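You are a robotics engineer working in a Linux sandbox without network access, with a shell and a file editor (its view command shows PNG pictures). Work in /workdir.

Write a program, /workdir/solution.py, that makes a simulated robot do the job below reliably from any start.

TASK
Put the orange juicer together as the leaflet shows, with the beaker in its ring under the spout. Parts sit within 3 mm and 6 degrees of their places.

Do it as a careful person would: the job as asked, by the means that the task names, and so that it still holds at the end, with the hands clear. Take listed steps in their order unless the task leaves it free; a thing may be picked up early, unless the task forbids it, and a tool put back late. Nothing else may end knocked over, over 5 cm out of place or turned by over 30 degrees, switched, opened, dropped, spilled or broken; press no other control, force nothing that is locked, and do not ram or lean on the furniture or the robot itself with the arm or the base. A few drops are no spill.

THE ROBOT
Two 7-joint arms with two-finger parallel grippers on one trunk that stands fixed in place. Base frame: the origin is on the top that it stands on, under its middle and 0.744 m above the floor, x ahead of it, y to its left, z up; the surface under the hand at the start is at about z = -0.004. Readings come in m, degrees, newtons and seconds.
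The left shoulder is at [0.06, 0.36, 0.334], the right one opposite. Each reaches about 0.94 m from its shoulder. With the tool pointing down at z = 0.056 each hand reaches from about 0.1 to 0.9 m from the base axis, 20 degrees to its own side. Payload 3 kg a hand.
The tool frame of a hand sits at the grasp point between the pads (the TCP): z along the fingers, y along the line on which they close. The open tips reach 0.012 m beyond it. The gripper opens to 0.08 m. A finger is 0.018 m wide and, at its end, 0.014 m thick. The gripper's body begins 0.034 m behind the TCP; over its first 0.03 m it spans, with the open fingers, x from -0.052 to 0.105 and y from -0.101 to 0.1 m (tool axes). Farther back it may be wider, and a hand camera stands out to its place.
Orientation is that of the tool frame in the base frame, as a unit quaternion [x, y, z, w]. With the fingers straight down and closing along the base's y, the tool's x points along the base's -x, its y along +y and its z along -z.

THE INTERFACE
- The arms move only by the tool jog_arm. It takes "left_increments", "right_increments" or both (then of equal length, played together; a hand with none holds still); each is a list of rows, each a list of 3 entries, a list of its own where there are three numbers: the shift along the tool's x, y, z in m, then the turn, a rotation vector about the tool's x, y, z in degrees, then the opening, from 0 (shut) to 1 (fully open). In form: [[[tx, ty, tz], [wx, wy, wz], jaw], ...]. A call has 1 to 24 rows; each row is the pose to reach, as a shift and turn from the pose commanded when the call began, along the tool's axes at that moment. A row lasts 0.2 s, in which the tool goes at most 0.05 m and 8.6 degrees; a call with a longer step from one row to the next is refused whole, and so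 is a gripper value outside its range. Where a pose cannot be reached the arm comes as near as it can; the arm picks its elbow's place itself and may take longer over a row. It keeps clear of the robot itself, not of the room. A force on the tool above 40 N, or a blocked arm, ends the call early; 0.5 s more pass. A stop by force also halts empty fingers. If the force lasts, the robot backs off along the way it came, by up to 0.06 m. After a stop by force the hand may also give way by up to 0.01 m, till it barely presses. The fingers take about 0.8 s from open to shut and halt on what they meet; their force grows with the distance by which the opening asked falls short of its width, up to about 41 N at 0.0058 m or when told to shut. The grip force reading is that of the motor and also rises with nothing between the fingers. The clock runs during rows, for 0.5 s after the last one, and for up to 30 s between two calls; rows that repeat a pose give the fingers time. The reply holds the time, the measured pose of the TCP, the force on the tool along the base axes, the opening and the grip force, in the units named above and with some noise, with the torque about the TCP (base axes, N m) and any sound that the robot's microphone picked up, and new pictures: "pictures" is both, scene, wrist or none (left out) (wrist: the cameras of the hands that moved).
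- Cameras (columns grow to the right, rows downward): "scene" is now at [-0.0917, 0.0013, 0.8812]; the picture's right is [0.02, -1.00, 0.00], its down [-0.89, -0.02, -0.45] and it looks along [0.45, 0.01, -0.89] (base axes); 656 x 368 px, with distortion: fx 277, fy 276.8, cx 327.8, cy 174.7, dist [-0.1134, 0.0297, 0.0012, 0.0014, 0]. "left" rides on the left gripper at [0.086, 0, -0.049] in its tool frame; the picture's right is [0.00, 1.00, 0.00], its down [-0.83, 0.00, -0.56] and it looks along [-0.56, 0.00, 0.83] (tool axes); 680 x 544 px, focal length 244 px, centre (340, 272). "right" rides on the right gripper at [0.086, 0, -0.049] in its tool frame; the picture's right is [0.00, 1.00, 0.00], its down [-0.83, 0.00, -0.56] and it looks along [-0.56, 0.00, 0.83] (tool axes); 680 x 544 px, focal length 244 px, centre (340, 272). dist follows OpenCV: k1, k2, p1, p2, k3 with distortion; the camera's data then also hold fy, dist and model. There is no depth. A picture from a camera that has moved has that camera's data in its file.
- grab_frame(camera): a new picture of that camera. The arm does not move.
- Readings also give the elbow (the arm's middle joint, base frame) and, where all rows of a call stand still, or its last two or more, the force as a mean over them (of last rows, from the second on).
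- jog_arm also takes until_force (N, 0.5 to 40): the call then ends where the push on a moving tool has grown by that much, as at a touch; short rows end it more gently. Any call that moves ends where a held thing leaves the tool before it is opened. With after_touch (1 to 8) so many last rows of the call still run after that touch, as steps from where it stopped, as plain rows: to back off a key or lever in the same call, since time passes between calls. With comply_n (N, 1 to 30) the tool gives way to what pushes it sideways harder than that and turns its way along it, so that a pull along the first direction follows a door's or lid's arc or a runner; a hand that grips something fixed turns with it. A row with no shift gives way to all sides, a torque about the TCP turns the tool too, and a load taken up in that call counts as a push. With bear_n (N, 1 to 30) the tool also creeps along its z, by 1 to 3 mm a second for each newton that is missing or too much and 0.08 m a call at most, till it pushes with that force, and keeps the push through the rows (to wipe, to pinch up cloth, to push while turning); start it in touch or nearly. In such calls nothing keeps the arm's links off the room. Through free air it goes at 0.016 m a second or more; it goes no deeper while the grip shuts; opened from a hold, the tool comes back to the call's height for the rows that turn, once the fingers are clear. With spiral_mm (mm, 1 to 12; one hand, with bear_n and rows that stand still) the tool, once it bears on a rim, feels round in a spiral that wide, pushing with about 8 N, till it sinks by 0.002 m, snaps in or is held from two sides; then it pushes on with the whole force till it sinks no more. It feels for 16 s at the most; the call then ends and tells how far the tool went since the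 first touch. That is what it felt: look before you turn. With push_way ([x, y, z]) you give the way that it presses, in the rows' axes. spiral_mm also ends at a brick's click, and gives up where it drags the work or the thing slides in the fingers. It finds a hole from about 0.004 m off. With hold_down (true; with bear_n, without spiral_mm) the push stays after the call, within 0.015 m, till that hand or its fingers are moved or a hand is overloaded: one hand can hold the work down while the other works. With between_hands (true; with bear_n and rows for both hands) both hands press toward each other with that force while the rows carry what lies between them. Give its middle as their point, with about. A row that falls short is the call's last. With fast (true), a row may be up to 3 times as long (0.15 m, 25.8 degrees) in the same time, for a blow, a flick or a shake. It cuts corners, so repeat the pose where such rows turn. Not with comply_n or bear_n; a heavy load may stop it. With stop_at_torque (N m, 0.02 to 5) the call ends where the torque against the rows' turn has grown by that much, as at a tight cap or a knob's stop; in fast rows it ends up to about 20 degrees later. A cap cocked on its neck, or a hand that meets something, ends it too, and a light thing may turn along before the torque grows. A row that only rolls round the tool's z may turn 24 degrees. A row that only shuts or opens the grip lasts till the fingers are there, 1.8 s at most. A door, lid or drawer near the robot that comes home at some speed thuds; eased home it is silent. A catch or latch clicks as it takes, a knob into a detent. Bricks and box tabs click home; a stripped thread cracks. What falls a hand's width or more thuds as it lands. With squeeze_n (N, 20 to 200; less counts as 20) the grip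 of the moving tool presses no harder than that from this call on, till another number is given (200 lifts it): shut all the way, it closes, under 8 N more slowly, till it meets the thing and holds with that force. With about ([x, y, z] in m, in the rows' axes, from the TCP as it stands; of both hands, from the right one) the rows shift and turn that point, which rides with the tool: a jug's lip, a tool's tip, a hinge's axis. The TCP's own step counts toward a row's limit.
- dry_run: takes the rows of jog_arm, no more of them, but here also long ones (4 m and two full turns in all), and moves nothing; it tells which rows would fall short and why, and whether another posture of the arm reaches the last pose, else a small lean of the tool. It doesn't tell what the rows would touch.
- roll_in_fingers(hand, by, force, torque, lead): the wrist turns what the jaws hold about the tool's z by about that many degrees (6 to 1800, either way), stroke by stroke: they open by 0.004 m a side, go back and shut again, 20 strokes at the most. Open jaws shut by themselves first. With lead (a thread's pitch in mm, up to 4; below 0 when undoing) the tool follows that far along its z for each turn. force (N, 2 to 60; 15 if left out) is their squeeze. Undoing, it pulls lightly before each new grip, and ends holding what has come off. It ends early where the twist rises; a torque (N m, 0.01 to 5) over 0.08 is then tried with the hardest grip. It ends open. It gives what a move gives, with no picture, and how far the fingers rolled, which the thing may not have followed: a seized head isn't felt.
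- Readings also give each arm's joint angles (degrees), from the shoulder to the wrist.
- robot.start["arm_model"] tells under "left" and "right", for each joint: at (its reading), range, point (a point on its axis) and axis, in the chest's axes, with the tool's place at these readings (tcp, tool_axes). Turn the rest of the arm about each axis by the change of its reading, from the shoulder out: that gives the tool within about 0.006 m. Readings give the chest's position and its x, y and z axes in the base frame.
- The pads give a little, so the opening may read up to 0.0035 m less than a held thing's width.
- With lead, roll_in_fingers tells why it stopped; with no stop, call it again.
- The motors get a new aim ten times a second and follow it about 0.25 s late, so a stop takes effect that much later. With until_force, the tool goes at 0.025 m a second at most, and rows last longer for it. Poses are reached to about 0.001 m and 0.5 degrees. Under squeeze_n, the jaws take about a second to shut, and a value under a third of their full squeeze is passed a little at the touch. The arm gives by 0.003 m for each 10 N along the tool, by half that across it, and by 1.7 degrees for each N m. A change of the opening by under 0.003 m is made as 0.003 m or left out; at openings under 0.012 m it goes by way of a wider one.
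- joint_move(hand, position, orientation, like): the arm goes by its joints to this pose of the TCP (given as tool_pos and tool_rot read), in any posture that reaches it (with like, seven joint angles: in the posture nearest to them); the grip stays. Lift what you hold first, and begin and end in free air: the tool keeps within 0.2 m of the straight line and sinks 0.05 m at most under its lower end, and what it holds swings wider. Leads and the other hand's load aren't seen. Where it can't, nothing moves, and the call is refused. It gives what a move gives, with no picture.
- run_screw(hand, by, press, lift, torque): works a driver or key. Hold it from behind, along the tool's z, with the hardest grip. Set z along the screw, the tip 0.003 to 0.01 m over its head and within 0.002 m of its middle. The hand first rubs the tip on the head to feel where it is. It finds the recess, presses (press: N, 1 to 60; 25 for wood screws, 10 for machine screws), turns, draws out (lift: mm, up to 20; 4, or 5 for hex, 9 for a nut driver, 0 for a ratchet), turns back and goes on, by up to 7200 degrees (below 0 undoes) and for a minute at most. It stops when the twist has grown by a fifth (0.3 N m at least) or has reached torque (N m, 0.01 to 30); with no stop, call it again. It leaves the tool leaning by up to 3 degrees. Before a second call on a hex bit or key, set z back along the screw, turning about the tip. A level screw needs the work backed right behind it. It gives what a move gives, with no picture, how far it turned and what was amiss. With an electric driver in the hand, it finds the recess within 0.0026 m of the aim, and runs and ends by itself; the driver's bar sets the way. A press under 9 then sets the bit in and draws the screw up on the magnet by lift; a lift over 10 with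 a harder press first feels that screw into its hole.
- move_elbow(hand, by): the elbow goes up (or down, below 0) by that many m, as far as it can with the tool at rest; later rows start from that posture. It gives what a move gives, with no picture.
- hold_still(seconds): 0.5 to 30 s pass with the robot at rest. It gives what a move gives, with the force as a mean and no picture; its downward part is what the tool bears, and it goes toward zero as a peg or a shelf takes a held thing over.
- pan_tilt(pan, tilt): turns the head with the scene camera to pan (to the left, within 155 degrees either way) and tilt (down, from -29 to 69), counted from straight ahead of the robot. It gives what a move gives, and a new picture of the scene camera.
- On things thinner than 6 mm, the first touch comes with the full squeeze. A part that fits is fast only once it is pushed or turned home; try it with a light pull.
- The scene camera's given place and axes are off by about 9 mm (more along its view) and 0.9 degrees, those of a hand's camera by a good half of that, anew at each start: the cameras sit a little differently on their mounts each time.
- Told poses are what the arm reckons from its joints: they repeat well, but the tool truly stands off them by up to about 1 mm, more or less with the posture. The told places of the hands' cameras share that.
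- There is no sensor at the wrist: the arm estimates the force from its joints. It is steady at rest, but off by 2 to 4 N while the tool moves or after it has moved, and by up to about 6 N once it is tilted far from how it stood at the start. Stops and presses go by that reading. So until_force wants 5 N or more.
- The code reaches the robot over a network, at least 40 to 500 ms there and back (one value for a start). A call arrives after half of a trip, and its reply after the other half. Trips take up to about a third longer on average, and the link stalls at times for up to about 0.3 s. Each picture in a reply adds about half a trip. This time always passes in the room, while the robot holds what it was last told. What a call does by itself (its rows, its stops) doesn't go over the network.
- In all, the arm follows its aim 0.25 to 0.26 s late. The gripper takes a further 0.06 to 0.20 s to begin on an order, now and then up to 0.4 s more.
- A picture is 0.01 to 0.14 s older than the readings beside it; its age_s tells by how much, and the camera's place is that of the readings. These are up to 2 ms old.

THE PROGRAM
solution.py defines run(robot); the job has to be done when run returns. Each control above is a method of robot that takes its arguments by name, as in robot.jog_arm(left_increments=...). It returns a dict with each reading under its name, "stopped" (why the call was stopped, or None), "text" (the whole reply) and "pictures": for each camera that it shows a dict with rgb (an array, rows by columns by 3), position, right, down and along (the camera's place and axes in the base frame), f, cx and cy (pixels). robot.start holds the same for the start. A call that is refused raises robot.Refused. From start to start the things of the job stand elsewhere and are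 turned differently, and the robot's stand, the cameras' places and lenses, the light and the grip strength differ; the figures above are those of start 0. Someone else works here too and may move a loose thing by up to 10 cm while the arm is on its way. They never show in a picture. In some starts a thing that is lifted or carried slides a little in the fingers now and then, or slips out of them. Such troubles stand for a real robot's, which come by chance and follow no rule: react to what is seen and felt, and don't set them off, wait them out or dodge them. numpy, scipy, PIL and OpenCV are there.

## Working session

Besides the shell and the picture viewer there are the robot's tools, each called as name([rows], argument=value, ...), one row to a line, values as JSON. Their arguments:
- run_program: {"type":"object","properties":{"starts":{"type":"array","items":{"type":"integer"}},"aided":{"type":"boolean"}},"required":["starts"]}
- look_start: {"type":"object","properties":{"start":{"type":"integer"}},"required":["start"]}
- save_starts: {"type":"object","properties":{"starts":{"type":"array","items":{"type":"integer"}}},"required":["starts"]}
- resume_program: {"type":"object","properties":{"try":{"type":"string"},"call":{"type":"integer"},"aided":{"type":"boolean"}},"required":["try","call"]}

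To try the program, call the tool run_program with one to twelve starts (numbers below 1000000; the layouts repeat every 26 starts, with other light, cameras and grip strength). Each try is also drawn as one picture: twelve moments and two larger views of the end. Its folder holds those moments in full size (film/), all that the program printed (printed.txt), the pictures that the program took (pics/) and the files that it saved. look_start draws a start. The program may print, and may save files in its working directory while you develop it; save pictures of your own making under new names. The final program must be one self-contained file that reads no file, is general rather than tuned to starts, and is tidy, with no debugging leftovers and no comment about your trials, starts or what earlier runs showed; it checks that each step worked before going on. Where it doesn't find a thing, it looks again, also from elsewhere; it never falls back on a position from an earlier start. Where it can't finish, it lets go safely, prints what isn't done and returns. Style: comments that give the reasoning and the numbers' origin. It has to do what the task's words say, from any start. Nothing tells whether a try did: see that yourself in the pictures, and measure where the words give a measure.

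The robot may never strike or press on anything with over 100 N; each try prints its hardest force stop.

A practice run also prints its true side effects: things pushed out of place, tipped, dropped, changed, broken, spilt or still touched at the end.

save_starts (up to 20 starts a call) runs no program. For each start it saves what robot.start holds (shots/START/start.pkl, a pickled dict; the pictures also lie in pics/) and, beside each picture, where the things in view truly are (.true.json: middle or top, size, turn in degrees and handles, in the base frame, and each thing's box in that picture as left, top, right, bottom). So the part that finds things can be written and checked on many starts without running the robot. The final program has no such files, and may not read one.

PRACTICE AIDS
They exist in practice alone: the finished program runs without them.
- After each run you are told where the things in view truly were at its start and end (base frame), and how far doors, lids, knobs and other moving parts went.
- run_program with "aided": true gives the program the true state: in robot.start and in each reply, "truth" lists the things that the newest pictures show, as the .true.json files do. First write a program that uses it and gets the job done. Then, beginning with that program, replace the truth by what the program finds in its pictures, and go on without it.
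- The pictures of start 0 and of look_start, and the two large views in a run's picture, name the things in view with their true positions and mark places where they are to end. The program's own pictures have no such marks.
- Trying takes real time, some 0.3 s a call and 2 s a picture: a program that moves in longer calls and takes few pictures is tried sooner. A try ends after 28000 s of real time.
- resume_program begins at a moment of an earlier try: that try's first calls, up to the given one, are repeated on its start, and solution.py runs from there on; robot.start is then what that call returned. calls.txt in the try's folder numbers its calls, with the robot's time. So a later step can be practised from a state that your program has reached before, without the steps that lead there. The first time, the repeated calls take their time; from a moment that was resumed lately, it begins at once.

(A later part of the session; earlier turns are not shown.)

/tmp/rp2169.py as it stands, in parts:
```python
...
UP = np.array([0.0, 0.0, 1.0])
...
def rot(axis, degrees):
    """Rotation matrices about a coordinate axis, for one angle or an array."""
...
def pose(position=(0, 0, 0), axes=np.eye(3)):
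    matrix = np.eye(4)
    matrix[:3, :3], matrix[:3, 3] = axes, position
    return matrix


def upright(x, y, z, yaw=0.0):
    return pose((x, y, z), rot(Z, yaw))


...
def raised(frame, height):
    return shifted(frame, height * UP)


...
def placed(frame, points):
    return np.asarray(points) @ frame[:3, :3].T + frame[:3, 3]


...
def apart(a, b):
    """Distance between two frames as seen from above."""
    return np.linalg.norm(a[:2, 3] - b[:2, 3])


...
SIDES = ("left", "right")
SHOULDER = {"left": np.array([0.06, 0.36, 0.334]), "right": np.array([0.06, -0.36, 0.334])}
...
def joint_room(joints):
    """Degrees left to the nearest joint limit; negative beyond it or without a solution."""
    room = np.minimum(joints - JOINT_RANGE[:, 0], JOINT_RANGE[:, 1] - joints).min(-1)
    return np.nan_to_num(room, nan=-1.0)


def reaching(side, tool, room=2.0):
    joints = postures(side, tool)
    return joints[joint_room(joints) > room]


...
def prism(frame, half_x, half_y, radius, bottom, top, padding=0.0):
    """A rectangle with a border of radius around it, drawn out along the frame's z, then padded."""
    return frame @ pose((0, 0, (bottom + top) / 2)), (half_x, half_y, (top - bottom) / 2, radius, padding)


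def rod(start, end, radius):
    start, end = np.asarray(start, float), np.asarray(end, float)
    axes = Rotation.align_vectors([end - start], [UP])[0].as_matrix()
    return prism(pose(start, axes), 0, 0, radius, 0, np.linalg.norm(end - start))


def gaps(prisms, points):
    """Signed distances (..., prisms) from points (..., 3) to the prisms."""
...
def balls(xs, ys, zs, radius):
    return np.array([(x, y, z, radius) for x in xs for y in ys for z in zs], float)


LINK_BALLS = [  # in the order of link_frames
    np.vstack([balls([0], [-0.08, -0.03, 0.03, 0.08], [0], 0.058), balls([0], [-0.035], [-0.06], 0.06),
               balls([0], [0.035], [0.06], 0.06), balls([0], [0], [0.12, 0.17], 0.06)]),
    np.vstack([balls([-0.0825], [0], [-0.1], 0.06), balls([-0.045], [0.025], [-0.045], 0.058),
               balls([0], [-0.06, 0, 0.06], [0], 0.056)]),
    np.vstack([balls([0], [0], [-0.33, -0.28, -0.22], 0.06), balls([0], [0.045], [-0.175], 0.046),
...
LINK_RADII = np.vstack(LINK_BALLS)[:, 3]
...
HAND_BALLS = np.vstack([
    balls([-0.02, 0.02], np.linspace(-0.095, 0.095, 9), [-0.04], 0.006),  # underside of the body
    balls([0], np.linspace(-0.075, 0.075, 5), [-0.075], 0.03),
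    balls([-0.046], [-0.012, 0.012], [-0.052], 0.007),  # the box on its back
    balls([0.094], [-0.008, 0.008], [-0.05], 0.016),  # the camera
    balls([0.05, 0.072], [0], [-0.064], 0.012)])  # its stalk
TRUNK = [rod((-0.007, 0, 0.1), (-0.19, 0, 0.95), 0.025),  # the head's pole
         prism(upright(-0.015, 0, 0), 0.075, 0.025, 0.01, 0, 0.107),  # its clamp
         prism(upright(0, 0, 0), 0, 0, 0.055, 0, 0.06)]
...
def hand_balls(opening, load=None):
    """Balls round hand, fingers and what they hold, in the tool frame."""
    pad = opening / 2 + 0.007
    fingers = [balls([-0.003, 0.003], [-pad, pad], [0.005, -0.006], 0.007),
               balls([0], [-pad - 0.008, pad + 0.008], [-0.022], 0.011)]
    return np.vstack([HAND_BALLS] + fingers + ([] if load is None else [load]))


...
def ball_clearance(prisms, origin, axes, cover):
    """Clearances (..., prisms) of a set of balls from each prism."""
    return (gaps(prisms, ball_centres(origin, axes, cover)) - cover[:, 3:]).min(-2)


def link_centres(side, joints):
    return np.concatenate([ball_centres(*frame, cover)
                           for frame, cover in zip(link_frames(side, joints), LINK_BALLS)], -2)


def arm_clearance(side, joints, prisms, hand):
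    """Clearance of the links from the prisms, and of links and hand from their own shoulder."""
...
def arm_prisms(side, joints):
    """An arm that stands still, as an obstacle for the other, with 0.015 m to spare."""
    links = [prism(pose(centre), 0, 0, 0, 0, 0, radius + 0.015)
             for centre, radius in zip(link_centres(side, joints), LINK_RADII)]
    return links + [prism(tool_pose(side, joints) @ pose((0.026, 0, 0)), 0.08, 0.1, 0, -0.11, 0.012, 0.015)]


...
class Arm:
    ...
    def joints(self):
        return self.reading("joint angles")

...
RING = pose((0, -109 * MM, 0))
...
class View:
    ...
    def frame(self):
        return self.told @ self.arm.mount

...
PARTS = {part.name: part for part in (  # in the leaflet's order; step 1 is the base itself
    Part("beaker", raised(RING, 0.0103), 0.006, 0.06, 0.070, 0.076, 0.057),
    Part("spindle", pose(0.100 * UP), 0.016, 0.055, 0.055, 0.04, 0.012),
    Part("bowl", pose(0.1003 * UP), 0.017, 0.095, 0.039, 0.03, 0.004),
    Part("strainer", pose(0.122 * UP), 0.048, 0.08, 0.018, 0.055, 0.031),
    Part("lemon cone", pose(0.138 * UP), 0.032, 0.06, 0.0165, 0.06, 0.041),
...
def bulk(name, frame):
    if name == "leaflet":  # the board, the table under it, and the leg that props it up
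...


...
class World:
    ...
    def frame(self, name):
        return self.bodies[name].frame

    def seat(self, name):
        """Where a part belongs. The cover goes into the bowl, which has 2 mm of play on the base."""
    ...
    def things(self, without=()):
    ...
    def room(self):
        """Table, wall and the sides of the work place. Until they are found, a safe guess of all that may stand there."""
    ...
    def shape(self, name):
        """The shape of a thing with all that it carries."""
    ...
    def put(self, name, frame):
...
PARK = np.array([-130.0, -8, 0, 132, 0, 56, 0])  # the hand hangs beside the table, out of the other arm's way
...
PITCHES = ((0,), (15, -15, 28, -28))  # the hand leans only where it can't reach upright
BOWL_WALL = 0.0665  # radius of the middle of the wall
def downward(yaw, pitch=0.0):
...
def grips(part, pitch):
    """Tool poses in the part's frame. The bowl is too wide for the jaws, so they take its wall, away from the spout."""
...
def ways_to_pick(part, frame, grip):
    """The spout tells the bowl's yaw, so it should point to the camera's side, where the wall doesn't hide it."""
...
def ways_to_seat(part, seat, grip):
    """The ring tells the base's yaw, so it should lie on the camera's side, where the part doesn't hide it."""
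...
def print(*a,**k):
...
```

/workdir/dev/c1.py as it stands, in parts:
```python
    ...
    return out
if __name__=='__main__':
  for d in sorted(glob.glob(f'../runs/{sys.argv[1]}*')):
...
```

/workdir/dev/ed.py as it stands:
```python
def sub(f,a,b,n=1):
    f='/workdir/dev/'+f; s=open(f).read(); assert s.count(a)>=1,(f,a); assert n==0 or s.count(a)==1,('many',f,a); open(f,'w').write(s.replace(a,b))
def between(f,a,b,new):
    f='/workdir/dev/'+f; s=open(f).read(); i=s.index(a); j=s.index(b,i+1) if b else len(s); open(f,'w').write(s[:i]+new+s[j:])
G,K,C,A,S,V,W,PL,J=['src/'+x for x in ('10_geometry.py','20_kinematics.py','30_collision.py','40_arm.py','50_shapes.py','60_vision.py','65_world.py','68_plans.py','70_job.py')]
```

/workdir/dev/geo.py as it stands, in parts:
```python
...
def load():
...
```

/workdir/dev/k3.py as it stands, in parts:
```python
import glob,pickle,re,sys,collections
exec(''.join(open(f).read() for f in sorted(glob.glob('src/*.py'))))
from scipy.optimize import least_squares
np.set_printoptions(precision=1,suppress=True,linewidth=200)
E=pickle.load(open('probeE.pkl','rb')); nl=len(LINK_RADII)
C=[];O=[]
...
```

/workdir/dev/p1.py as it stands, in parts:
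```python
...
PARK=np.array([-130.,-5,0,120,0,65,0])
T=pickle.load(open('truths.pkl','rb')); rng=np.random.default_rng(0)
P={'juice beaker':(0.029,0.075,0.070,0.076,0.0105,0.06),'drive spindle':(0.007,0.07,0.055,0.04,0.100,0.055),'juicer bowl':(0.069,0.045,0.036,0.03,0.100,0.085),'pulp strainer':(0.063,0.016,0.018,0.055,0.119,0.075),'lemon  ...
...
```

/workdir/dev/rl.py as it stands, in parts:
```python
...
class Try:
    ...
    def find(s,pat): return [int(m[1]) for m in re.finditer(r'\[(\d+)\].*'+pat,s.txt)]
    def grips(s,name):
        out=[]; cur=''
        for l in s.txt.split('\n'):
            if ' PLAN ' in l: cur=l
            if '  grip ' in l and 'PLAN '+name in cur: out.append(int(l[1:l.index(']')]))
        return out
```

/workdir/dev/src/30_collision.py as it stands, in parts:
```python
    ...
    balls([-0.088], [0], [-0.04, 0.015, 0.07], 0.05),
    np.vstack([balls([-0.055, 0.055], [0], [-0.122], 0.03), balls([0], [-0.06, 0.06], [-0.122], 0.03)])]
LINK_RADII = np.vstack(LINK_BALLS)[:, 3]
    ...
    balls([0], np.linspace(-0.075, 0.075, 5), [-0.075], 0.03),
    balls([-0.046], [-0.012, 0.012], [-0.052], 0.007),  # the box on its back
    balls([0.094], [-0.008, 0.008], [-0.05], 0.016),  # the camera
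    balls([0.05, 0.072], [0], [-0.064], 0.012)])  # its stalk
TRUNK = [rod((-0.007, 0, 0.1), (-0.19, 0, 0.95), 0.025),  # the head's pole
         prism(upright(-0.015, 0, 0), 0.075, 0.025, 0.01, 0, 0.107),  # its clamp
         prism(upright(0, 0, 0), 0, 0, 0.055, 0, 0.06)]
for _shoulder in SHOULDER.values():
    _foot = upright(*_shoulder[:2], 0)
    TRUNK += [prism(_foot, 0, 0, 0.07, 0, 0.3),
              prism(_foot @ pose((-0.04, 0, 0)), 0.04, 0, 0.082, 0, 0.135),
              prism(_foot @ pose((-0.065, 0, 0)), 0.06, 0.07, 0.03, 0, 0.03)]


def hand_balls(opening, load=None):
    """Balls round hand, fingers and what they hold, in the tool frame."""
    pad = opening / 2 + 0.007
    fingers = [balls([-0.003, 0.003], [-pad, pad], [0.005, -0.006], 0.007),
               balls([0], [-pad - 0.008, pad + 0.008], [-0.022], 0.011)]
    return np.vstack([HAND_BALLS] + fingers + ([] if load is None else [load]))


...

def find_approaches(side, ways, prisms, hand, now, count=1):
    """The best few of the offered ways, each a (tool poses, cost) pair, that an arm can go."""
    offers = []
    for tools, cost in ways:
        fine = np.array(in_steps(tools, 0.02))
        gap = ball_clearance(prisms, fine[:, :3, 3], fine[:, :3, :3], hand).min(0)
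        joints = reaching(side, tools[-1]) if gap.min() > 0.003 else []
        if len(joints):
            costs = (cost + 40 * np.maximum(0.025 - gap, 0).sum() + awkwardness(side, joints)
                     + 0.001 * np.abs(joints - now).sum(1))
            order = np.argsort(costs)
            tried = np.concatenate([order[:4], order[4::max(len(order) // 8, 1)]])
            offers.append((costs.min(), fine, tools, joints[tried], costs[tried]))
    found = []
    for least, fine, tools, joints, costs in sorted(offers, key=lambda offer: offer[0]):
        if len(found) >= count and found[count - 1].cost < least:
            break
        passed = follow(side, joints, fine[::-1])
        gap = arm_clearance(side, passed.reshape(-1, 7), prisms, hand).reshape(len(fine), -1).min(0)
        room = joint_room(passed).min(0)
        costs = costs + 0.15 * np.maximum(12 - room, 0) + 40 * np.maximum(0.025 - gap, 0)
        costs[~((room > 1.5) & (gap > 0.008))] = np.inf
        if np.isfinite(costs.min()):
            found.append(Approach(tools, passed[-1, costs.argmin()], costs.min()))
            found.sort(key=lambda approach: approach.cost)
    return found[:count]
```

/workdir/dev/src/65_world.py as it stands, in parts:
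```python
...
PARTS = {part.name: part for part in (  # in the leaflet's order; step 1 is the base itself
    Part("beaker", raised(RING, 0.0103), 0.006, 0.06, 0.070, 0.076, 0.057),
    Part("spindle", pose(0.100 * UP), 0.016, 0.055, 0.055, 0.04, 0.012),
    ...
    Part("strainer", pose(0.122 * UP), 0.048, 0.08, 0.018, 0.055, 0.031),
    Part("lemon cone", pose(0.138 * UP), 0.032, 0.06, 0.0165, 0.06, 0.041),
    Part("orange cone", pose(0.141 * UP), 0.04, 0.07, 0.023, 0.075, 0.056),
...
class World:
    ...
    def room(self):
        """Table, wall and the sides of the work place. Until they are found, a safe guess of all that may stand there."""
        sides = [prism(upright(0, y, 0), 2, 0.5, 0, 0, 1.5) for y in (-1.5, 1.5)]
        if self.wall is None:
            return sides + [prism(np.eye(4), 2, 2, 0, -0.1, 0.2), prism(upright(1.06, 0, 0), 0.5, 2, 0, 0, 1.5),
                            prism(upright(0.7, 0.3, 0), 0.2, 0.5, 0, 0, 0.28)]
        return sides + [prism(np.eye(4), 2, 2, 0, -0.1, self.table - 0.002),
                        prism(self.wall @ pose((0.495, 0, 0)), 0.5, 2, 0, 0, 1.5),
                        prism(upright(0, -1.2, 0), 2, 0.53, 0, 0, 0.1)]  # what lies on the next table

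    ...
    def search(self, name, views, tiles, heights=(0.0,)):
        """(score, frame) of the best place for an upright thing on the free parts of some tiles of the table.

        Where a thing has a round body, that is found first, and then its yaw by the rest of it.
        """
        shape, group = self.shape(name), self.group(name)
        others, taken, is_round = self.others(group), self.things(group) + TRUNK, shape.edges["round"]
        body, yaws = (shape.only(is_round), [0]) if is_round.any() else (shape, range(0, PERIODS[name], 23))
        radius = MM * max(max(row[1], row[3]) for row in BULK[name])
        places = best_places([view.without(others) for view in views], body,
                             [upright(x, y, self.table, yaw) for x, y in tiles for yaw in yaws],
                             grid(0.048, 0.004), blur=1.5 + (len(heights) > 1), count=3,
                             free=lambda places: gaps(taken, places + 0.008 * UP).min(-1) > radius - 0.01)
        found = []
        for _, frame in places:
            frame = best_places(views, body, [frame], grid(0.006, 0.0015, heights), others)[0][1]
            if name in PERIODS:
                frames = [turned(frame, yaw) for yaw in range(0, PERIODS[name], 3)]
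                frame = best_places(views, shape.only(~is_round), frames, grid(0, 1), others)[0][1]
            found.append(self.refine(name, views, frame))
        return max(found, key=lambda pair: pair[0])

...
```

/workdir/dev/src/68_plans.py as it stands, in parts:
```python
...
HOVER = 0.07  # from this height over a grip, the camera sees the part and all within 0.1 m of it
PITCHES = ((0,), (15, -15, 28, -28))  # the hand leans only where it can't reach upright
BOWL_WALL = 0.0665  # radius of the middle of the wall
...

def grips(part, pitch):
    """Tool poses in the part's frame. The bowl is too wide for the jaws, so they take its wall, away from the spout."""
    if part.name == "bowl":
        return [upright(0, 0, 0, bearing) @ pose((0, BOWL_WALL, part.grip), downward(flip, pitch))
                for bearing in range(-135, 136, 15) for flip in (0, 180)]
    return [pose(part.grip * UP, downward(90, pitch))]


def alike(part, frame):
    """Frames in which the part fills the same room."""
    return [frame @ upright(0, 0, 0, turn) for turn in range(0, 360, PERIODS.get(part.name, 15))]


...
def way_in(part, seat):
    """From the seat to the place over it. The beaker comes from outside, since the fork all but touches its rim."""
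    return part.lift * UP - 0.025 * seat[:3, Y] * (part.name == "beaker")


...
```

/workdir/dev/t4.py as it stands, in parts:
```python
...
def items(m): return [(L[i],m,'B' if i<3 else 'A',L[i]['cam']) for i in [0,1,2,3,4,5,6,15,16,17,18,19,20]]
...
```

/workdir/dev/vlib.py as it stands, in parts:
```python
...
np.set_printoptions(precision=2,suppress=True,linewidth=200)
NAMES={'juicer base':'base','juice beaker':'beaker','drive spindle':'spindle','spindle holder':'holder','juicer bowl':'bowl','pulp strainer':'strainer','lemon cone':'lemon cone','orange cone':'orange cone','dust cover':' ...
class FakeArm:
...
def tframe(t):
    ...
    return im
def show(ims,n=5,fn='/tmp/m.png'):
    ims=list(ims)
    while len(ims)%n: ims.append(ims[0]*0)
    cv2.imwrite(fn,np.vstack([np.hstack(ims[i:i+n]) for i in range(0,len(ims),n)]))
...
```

```bash
cd /workdir/dev; cat > k6.py <<'E'
import glob,pickle,re,sys,collections
exec(''.join(open(f).read() for f in sorted(glob.glob('src/*.py'))))
E=pickle.load(open('probeE.pkl','rb'))
T=[prism(upright(sh[0]-0.04,sh[1],0),0.04,0,0.096,-0.1,0.145) for sh in SHOULDER.values()]+[prism(upright(sh[0],sh[1],0),0,0,0.062,0,0.3) for sh in SHOULDER.values()]
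ims=[]
u=np.arange(-0.14,0.14,0.002)
for s in SIDES:
  for name,P,ax in (('xz y=0',np.stack(np.meshgrid(u,0,u-0.1,indexing='ij'),-1)[:,0].transpose(1,0,2),1),('yz x=0',np.stack(np.meshgrid(0,u,u-0.1,indexing='ij'),-1)[0].transpose(1,0,2),0),('xy z=-.125',np.stack(np.meshgrid(u,u,-0.125,indexing='ij'),-1)[:,:,0].transpose(1,0,2),2),('xy z=-.05',np.stack(np.meshgrid(u,u,-0.05,indexing='ij'),-1)[:,:,0].transpose(1,0,2),2)):
    n=np.zeros(P.shape[:2])
    for e in E:
        if e['side']==s: n+=gaps(T,placed(e['T'],P)).min(-1)<0
    h=np.vstack([hand_balls(0.04),LINK_BALLS[4]]); inside=(np.linalg.norm(P[:,:,None]-h[:,:3],axis=3)<h[:,3]).any(2)
    im=np.dstack([np.clip(n*60,0,255),np.clip(n*60,0,255),inside*200]).astype(np.uint8); im=cv2.resize(im,None,fx=2,fy=2,interpolation=0); cv2.putText(im,s[0]+' '+name,(5,15),0,0.5,(255,0,255),1); ims.append(im)
cv2.imwrite('/tmp/m.png',np.vstack([np.hstack(ims[:4]),np.hstack(ims[4:])]))
E
OMP_NUM_THREADS=1 python3 k6.py; python3 -c "
import cv2,glob,numpy as np
a=cv2.imread('/tmp/m.png'); f=sorted(glob.glob('/workdir/runs/019_start57/film/*')); print(len(f),cv2.imread(f[0]).shape)"
```

```text
12 (400, 640, 3)
```

View /tmp/m.png

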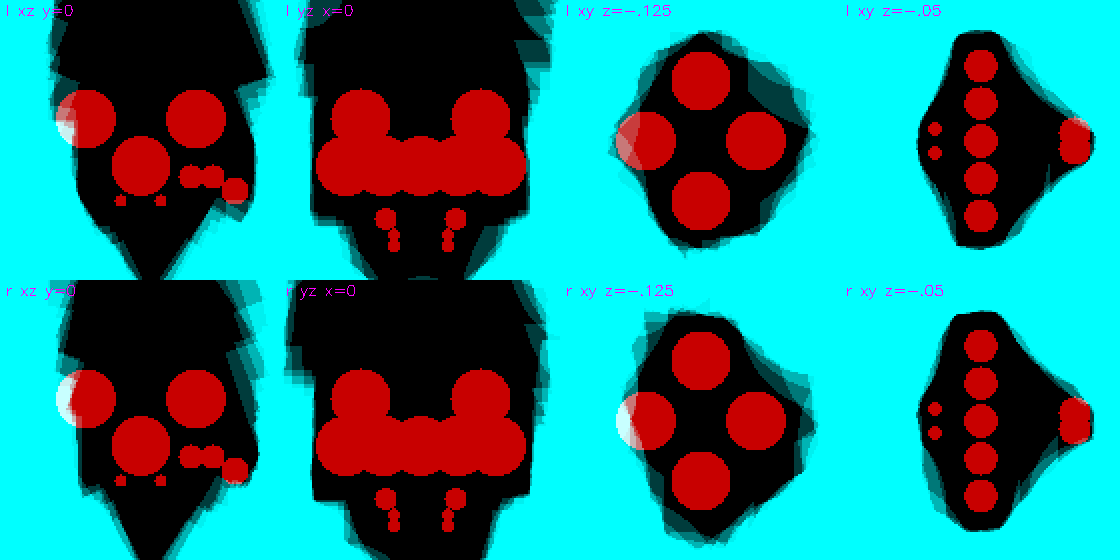

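```bash
cd /workdir/dev; cp -r src /workdir/dev/src_ctx4; python3 - <<'E'
from ed import *
sub(C,"balls([-0.055, 0.055], [0], [-0.122], 0.03)","balls([-0.033, 0.055], [0], [-0.122], 0.03)")
sub(C,"balls([-0.046], [-0.012, 0.012], [-0.052], 0.007),","balls([-0.048], [-0.012, 0.012], [-0.054], 0.009),")
between(C,"TRUNK = [","def hand_balls",'''TRUNK = [rod((-0.007, 0, 0.1), (-0.19, 0, 0.95), 0.025),  # the head's pole
         prism(upright(-0.015, 0, 0), 0.075, 0.025, 0.01, 0, 0.107),  # its clamp
         prism(upright(0, 0, 0), 0, 0, 0.055, 0, 0.06)]
TRUNK += [prism(upright(x - back, y, 0), *sizes) for x, y, _ in SHOULDER.values() for back, *sizes in (
    (0, 0, 0, 0.07, 0, 0.3),  # an arm's column
    (0.04, 0.04, 0, 0.1, 0, 0.15),  # its foot, with the 0.02 m that the robot keeps from it
    (0.065, 0.06, 0.07, 0.04, 0, 0.03))]  # the plate under that


''')
sub(C,"def find_approaches(",'''def crowding(gap):
    """The cost of a clearance: none from 0.025 m on, and steep below 0.008 m."""
    return 30 * np.maximum(0.025 - gap, 0) + 300 * np.maximum(0.008 - gap, 0)


def find_approaches(''')
sub(C,"40 * np.maximum(0.025 - gap, 0).sum()","crowding(gap).sum()")
sub(C,"+ 40 * np.maximum(0.025 - gap, 0)\n","+ crowding(gap - 0.006)\n")
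sub(C,"gap.min() > 0.003","gap.min() > 0.002")
sub(C,"(gap > 0.008)","(gap > 0.006)")
sub(W,"self.table - 0.002),","self.table - 0.003),")
sub(W,"> radius - 0.01)","> radius - 0.01)")
sub(W,"self.things(group) + TRUNK,","self.things(group) + [(frame, (*size[:4], -0.025)) for frame, size in TRUNK],")
sub(W,'raised(RING, 0.0103), 0.006, 0.06,','raised(RING, 0.0103), 0.006, 0.115,')
sub(W,'0.06, 0.0165, 0.06','0.06, 0.017, 0.06')
sub(PL,"PITCHES = ((0,), (15, -15, 28, -28))","PITCHES = (0, 15, -15, 30, -30, 45, -45, 60, -60, 75, -75, 90, -90)")
between(PL,"def grips(","def alike",'''def grips(part, pitch):
    """Tool poses in the part's frame. The bowl is too wide for the jaws, so they take its wall, away from the spout."""
    corner = np.abs(rot(Y, pitch)[Z]) @ (0.009, 0, 0.012)  # how far a finger tip reaches below the TCP
    height = part.grip + corner - 0.012
    if part.name == "bowl":
        return [upright(0, 0, 0, bearing) @ pose((0, BOWL_WALL, height), downward(flip, pitch))
                for bearing in range(-135, 136, 15) for flip in (0, 180)]
    return [pose(height * UP, downward(90, pitch))]


''')
sub(PL,"0.025 * seat","0.012 * seat")
E
cat > p2.py <<'E'
import glob,pickle,time,sys
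exec(''.join(open(f).read() for f in sorted(glob.glob('src/*.py'))))
from vlib import NAMES,tframe
T=pickle.load(open('truths.pkl','rb')); WALL={**pickle.load(open('walls0.pkl','rb')),**pickle.load(open('walls1.pkl','rb'))}
def world(L):
    W=World(); F={NAMES[n]:tframe(t) for n,t in T[L].items() if n in NAMES}; W.table=F['base'][2,3]; F['holder']=raised(F['spindle'],-0.005)
    if 'lemon cone' not in F: F['lemon cone']=upright(0.189,0.482,W.table) if L==9 else None
    for n,f in sorted(F.items(),key=lambda x:x[0]):
        if f is not None: W.put(n,f)
    W.wall=WALL.get(L,upright(F['leaflet'][0,3]+0.11,0,0)); return W
if __name__=='__main__':
  for L in range(int(sys.argv[1]),26,2):
    W=world(L); out=[]
    for n,part in PARTS.items():
        if n not in W.bodies: out.append(n+'?'); continue
        res=[]; seat=W.seat(n); pk={}; pt={}
        for s in SIDES:
            body=TRUNK+arm_prisms([x for x in SIDES if x!=s][0],PARK)+W.room(); hand=hand_balls(part.opening)
            for pitch in PITCHES[:1 if n=='bowl' else 9]:
                for g in grips(part,pitch):
                    p=find_approaches(s,ways_to_pick(part,W.frame(n),g),body+W.things([n]),hand,PARK)
                    q=find_approaches(s,ways_to_seat(part,seat,g),body+W.things([n]+W.installed[1:]),hand,PARK)
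                    fl=lambda a:'*' if abs(a.joints[4])>70 else ''
                    if p: pk[s[0]+str(pitch)+fl(p[0])]=1
                    if q: pt[s[0]+str(pitch)+fl(q[0])]=1
                    if p and q: res.append((round(p[0].cost+q[0].cost+abs(pitch)/10,1),f'{s[0]}{pitch}{fl(p[0])}/{fl(q[0])}'))
        res.sort(); res=list({k:c for c,k in res[::-1]}.items()); res.sort(key=lambda x:x[1])
        if not res or res[0][1]>4.5 or '*' in res[0][0]: out.append(f"\n   {n} {W.frame(n)[:2,3].round(2)} "+(' '.join(f'{k}:{c}' for k,c in res[:5]) if res else f'NONE pick {list(pk)} put {list(pt)}'))
        W.put(n,seat); W.installed.append(n)
    if out: print(L,*out,flush=True)
E
export OMP_NUM_THREADS=1; time (python3 p2.py 0 > /tmp/a0 & python3 p2.py 1 > /tmp/a1; wait); cat /tmp/a0 /tmp/a1
```

```text
0 
   lemon cone [0.21 0.28] r-15/:4.6 l-15*/:5.2 r0/:6.9 r-30/:7.9 r30/:8.0
4 
   strainer [ 0.28 -0.35] r0*/:2.9 l0/:3.3 r-15*/:4.4 r15*/:4.5 l-15/:4.6 
   lemon cone [0.09 0.21] r-15/:4.7 l-15*/:6.3 r-30*/:8.6 r45*/:8.7 l45/:10.5
6 
   bowl [0.28 0.45] l0*/:3.2 r0/:4.3 
   strainer [ 0.17 -0.18] r0*/:3.7 l-15/:3.7 l0/:3.9 l15/:4.2 r-15*/:4.8
8 
   beaker [ 0.19 -0.04] NONE pick ['l0', 'l15', 'l-15', 'l30', 'l-30', 'l45', 'l-45', 'l60', 'l-60', 'r0', 'r15', 'r-15', 'r30', 'r-30', 'r45', 'r-45', 'r60', 'r-60'] put []
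10 
   lemon cone [0.02 0.17] l0*/:5.1 r15/:5.7 r0/:6.2 r-15/:6.4 r30*/:6.5
12 
   strainer [ 0.25 -0.45] r0*/:3.8 r-15*/:4.9 r15*/:5.2 r45/:6.3 l-15/:6.9
14 
   bowl [0.32 0.51] l0*/:2.4 l0/:3.7 
   strainer [ 0.25 -0.3 ] r0*/:4.2 l0/:4.2 l-15/:4.4 l15/:4.5 r15*/:5.2
16 
   bowl [0.28 0.34] l0*/:2.7 r0/:2.8
18 
   strainer [ 0.19 -0.14] r0*/:2.8 r-15*/:4.4 r15*/:4.5 l30/:5.6 r30/:5.9
20 
   bowl [0.34 0.44] l0*/:2.9 r0/:3.5 l0/:5.7
22 
   bowl [0.24 0.43] l0*/:2.6 r0/:4.6
24 
   lemon cone [0.14 0.25] r-30/:9.0
1 
   bowl [0.29 0.42] l0*/:2.7 r0/:3.5
3 
   spindle [0.16 0.24] r45/:9.5 l45/:11.9 
   lemon cone [0.29 0.32] l0*/:2.8 r0/:2.9 r15/:4.4 l15*/:4.6 l-15*/:4.7
7 
   bowl [0.25 0.47] l0*/:2.4 
   strainer [ 0.3 -0.3] r0*/:2.4 l0/:2.7 l-15/:4.0 l15/:4.2 r15*/:4.3
9 
   spindle [0.22 0.34] NONE pick [] put ['l15*', 'l-15*', 'l30', 'l-30', 'l45', 'l-45', 'l60', 'l-60', 'r0', 'r15', 'r-15', 'r30', 'r-30', 'r45', 'r-45', 'r60', 'r-60'] 
   strainer [ 0.15 -0.2 ] r0*/:4.9 r-15*/:5.2 r15*/:5.7 l30/:6.5 l-15/*:7.0 
   lemon cone [0.19 0.48] l45/:7.6 l-15*/*:8.1 l15*/*:8.7 l30*/:12.8 l-30*/:13.5
11 
   strainer [ 0.26 -0.4 ] r0*/:4.0 l0/:4.2 r15*/:5.1 l15/:5.1 l-15/:5.1
15 
   bowl [0.32 0.42] l0*/:2.6 r0/:3.1 l0/:5.0
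19 
   bowl [0.29 0.45] l0*/:2.9 r0/:4.1 
   strainer [ 0.05 -0.15] r0*/:4.2 l15/:4.6 l-15/:4.6 l0/:5.0 r15*/:7.0 
   orange cone [0.2  0.28] r-15/:4.9 l-15*/:6.9
21 
   strainer [ 0.09 -0.19] l-15/:4.9 r-15*/:5.5 l30/:6.4 l0/:6.4 l15/:7.7
23 
   beaker [ 0.35 -0.25] r-15*/:4.1 l0/:4.1 r15*/:4.4 r30/:4.6 r-30/:5.0 
   strainer [ 0.27 -0.39] r0*/:3.2 l0/:3.9 r-15*/:4.8 r15*/:4.9 l15/:5.2
25 
   strainer [ 0.3 -0.3] r0*/:2.6 r-15*/:4.5 r15*/:4.6 r30/:5.8 l30/:6.2 
   lemon cone [0.15 0.25] NONE pick [] put ['l15', 'l-15', 'l30', 'l-30', 'l45', 'l-45', 'l60', 'l-60', 'r0', 'r15', 'r-15', 'r30', 'r-30', 'r45', 'r-45', 'r60', 'r-60']
real	1m21.907s
user	2m38.757s
sys	0m1.127s
```

```bash
cd /workdir/dev; cat > p3.py <<'E'
from p2 import *
def diag(L,n,put=False,step=10):
    W=world(L); part=PARTS[n]; f=W.seat(n) if put else W.frame(n); res=[]
    for s in SIDES:
        o=arm_prisms([x for x in SIDES if x!=s][0],PARK); nm=['pole','clamp','foot','Lcol','Lbase','Lpl','Rcol','Rbase','Rpl']+['other']*len(o)+['s','s','table','wall','next']+[k for k,b in W.bodies.items() if k!=n for _ in bulk(k,b.frame)]
        P=TRUNK+o+W.room()+W.things([n]); hand=hand_balls(part.opening)
        for pitch in range(-70,71,10):
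            for yaw in range(0,360,step):
                t=f@upright(0,0,0,yaw)@grips(part,pitch)[0]; g=ball_clearance(P,t[:3,3],t[:3,:3],hand); g[nm.index('table')]+=0.01*(g[nm.index('table')]>0.003)
                Q=reaching(s,t)
                if not len(Q): continue
                a=arm_clearance(s,Q,P,hand); k=a.argmax(); c=link_centres(s,Q[k]); gg=gaps(P,c[8:])-LINK_RADII[8:,None]; i=np.unravel_index(gg.argmin(),gg.shape)
                res.append((min(g.min(),a[k]),f'{s[0]} p{pitch} y{yaw} hand {g.min()*1000:.0f} {nm[g.argmin()]} arm {a[k]*1000:.0f} '+(f'{i[0]+8}-{nm[i[1]]}' if gg.min()<a[k]+1e-4 else 'own')+f' room {joint_room(Q[k]):.0f} q {Q[k].round()}'))
    res.sort(reverse=True); print(L,n,{k:W.frame(k)[:2,3].round(2).tolist() for k in W.bodies if apart(W.frame(k),f)<0.2}); seen=set()
    for g,t in res:
        key=t[:6]
        if key not in seen and len(seen)<6: seen.add(key); print('  ',t)
diag(8,'beaker',True,5); diag(9,'spindle'); diag(25,'lemon cone'); diag(24,'lemon cone')
E
OMP_NUM_THREADS=1 python3 p3.py; python3 -c "
import cv2,numpy as np
cv2.imwrite('/tmp/m.png',np.hstack([cv2.resize(cv2.imread(f'/workdir/shots/{k}/pics/000_scene.png')[20:340,100:460],None,fx=1.4,fy=1.4,interpolation=cv2.INTER_CUBIC) for k in (8,9,25)]))"
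```

```text
8 beaker {'base': [0.5, 0.01]}
   r p0 y305 hand 0 wall arm 16 27-leaflet room 28 q [  85.   71.  -67.   94.   71.   67. -125.]
   l p0 y305 hand 0 wall arm 16 27-leaflet room 4 q [  34.   39.   -2.  103.    2.   38. -205.]
   r p10 y130 hand -0 wall arm 4 28-wall room 25 q [ 83.  74. -70.  93.  81.  77.  45.]
   l p10 y130 hand -0 wall arm 4 28-wall room 23 q [ 83.  76. -71.  89.  67.  78. -50.]
   r p-10 y230 hand -1 base arm 25 27-wall room 40 q [ 82.  59. -55. 102.  70.  48. -55.]
   l p-10 y230 hand -1 base arm 25 27-wall room 27 q [ 90.  72. -68.  99.  66.  60.  50.]
9 spindle {'base': [0.24, 0.17], 'bowl': [0.34, 0.41], 'holder': [0.22, 0.34], 'lemon cone': [0.19, 0.48], 'spindle': [0.22, 0.34]}
   r p-20 y140 hand 19 base arm 44 26-base room 48 q [ 52.  51.  26.  93.  -3.  30. -65.]
   l p-20 y140 hand 19 base arm 44 26-base room 4 q [  73.   36.  -63.  159. -134.  -29.  -80.]
   r p-10 y150 hand 16 Lbase arm 31 25-Lbase room 44 q [ 51.  55.  30.  87. -22.  42. -60.]
   l p-10 y150 hand 16 Lbase arm 31 25-Lbase room 2 q [  67.   26.  -69.  168. -121.  -21.  -95.]
   l p40 y40 hand 15 Lbase arm 60 25-bowl room 3 q [-121.   73.   68.  167.  -68.   79.   70.]
   r p-30 y140 hand 15 base arm 28 26-base room 52 q [  71.   47.    4.   93.   46.   33. -100.]
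25 lemon cone {'base': [0.17, 0.09], 'holder': [0.34, 0.26], 'lemon cone': [0.15, 0.25], 'spindle': [0.34, 0.26]}
   r p-20 y100 hand 4 Lbase arm 15 28-base room 57 q [  91.   42.  -10.  111.   58.   26. -105.]
   l p-20 y100 hand 4 Lbase arm 15 28-base room 5 q [  84.   39.  -48.  163. -112.  -28.  -75.]
   r p-30 y100 hand -2 base arm -1 28-base room 58 q [  80.   41.    1.  111.   69.   26. -120.]
   l p-30 y100 hand -2 base arm -1 28-base room 3 q [  67.   40.  -26.  148. -147.  -30.  -35.]
   r p60 y330 hand -2 table arm -4 23-spindle room 35 q [ 82.  64. -20.  77.  65.  93.  30.]
   l p60 y330 hand -2 table arm -4 23-spindle room 15 q [106.  67. -57. 155.  74. 105. -35.]
24 lemon cone {'holder': [0.24, 0.13], 'lemon cone': [0.14, 0.25], 'spindle': [0.24, 0.13]}
   r p-30 y30 hand 7 Lbase arm 35 25-Lbase room 21 q [ 54.  48.  35. 118.  55. -12. -90.]
   l p-30 y30 hand 7 Lbase arm 35 25-Lbase room 2 q [  97.   43.  -40.  151. -140.  -31.  -55.]
   r p60 y270 hand -2 table arm 1 27-spindle room 47 q [63. 52.  6. 97. 63. 65. 35.]
   l p60 y270 hand -2 table arm 1 27-spindle room 14 q [102.  47. -49. 156.  57.  81. -30.]
   r p-20 y50 hand -2 Lbase arm 14 25-Lbase room 57 q [ 100.   42.  -16.  112.   68.   25. -100.]
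   l p-20 y50 hand -2 Lbase arm 14 25-Lbase room 4 q [  94.   39.  -51.  164. -110.  -29.  -80.]
```

View /tmp/m.png

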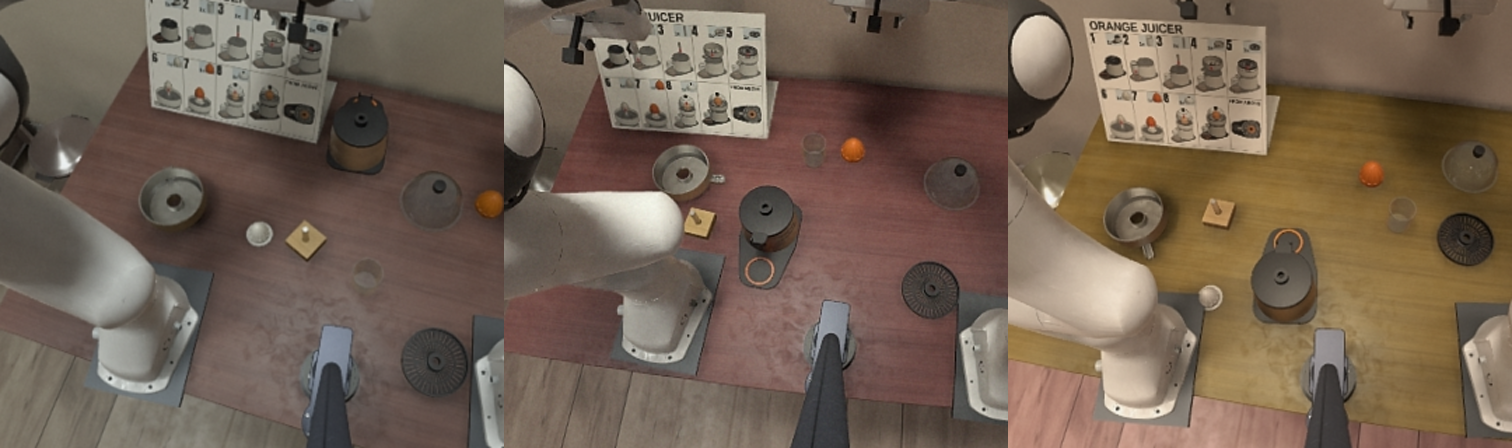

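```bash
cd /workdir/dev; cat > p4.py <<'E'
from p2 import *
rng=np.random.default_rng(0); np.set_printoptions(precision=0,suppress=True,linewidth=200)
def diag(L,n,put=False,roll=0,dx=0,dz=0,dy=0,up=0):
    W=world(L); part=PARTS[n]
    for k in PARTS:
        if k==n: break
        W.put(k,W.seat(k)); W.installed.append(k)
    f=W.seat(n) if put else W.frame(n)
    nm=['pole','clamp','foot','Lcol','Lbase','Lpl','Rcol','Rbase','Rpl']+['s','s','table','wall','next']+[k for k,b in W.bodies.items() if k!=n for _ in bulk(k,b.frame)]
    P=TRUNK+W.room()+W.things([n]); hand=np.vstack([hand_balls(part.opening if not dy else 0.03),LINK_BALLS[4],balls([0],[0],[-0.137,-0.19,-0.247],0.05)])
    lo=np.array([0,-70,-roll,-dx,-dz,0]); hi=np.array([360,70,roll,dx,0,up])
    def ev(Xs):
        T=np.array([f@upright(0,0,x[5],x[0])@grips(part,x[1])[0]@pose((x[3],dy,x[4]),rot(X,x[2])) for x in Xs]); g=ball_clearance(P,T[:,:3,3],T[:,:3,:3],hand); g[:,nm.index('table')]=ball_clearance(P,T[:,:3,3],T[:,:3,:3],HAND_BALLS)[:,nm.index('table')]; return g
    Xs=rng.uniform(lo,hi,(3000,6))
    for it in range(6):
        g=ev(Xs); o=np.argsort(-g.min(1))[:30]; B=Xs[o]; G=g[o]; Xs=np.vstack([B,np.clip(np.repeat(B,20,0)+rng.normal(size=(600,6))*(hi-lo)*[.02,.03,.1,.2,.2,.2],lo,hi)])
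    print(L,n,roll,dx,dz,dy,up,'->',B[0]*[1,1,1,1e3,1e3,1e3],[(nm[k],round(G[0,k]*1000)) for k in np.argsort(G[0])[:3]],flush=True)
diag(8,'beaker',True); diag(8,'beaker',True,dy=0.0275);diag(8,'beaker',True,dy=-0.0275)
for L in (3,9): diag(L,'spindle')
for L in (25,24,4,17):
    diag(L,'lemon cone'); diag(L,'lemon cone',dx=0.004,dz=0.004); diag(L,'lemon cone',dx=0.004,dz=0.004,up=0.006); diag(L,'lemon cone',roll=20,dx=0.004,dz=0.004,up=0.006)
E
OMP_NUM_THREADS=1 python3 p4.py
```

```text
8 beaker 0 0 0 0 0 -> [308.  -1.   0.   0.   0.   0.] [('leaflet', 2), ('wall', 2), ('base', 2)]
8 beaker 0 0 0 0.0275 0 -> [314. -16.   0.   0.   0.   0.] [('base', 9), ('wall', 9), ('base', 9)]
8 beaker 0 0 0 -0.0275 0 -> [181.   6.   0.   0.   0.   0.] [('base', 13), ('base', 13), ('wall', 13)]
3 spindle 0 0 0 0 0 -> [ 94. -33.   0.   0.   0.   0.] [('holder', 26), ('base', 26), ('beaker', 26)]
9 spindle 0 0 0 0 0 -> [144. -19.   0.   0.   0.   0.] [('Lbase', 25), ('base', 25), ('holder', 26)]
25 lemon cone 0 0 0 0 0 -> [ 94. -17.   0.   0.   0.   0.] [('Lbase', 2), ('bowl', 3), ('strainer', 8)]
25 lemon cone 0 0.004 0.004 0 0 -> [ 94. -15.   0.   3.  -2.   0.] [('bowl', 3), ('Lbase', 3), ('base', 6)]
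25 lemon cone 0 0.004 0.004 0 0.006 -> [329.  59.   0.   0.  -4.   5.] [('Lbase', 3), ('base', 3), ('base', 5)]
25 lemon cone 20 0.004 0.004 0 0.006 -> [ 87. -21. -20.   2.  -4.   6.] [('base', 10), ('base', 11), ('bowl', 11)]
24 lemon cone 0 0 0 0 0 -> [ 35. -28.   0.   0.   0.   0.] [('Lbase', 6), ('table', 6), ('holder', 7)]
24 lemon cone 0 0.004 0.004 0 0 -> [ 32. -27.   0.   4.  -4.   0.] [('Lbase', 10), ('table', 10), ('holder', 11)]
24 lemon cone 0 0.004 0.004 0 0.006 -> [227.  58.   0.   4.  -4.   6.] [('table', 12), ('Lbase', 12), ('holder', 12)]
24 lemon cone 20 0.004 0.004 0 0.006 -> [ 15. -23. -20.   4.  -3.   5.] [('Lbase', 15), ('table', 16), ('Lpl', 17)]
4 lemon cone 0 0 0 0 0 -> [ 43. -21.   0.   0.   0.   0.] [('holder', 19), ('Lbase', 19), ('table', 20)]
4 lemon cone 0 0.004 0.004 0 0 -> [ 40. -20.   0.   4.  -4.   0.] [('Lbase', 23), ('table', 23), ('holder', 24)]
4 lemon cone 0 0.004 0.004 0 0.006 -> [ 39. -22.   0.   4.  -4.   5.] [('table', 25), ('Lbase', 25), ('holder', 27)]
4 lemon cone 20 0.004 0.004 0 0.006 -> [ 35. -22.  -0.   4.  -4.   6.] [('Lbase', 25), ('table', 25), ('holder', 30)]
17 lemon cone 0 0 0 0 0 -> [ 65. -13.   0.   0.   0.   0.] [('holder', 17), ('Lbase', 17), ('table', 33)]
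17 lemon cone 0 0.004 0.004 0 0 -> [ 59. -11.   0.   4.  -4.   0.] [('Lbase', 18), ('holder', 18), ('table', 40)]
17 lemon cone 0 0.004 0.004 0 0.006 -> [ 70. -20.   0.  -4.  -4.   6.] [('holder', 21), ('Lbase', 21), ('table', 33)]
17 lemon cone 20 0.004 0.004 0 0.006 -> [ 62. -20. -20.  -2.  -3.   6.] [('holder', 23), ('table', 24), ('Lbase', 24)]
```

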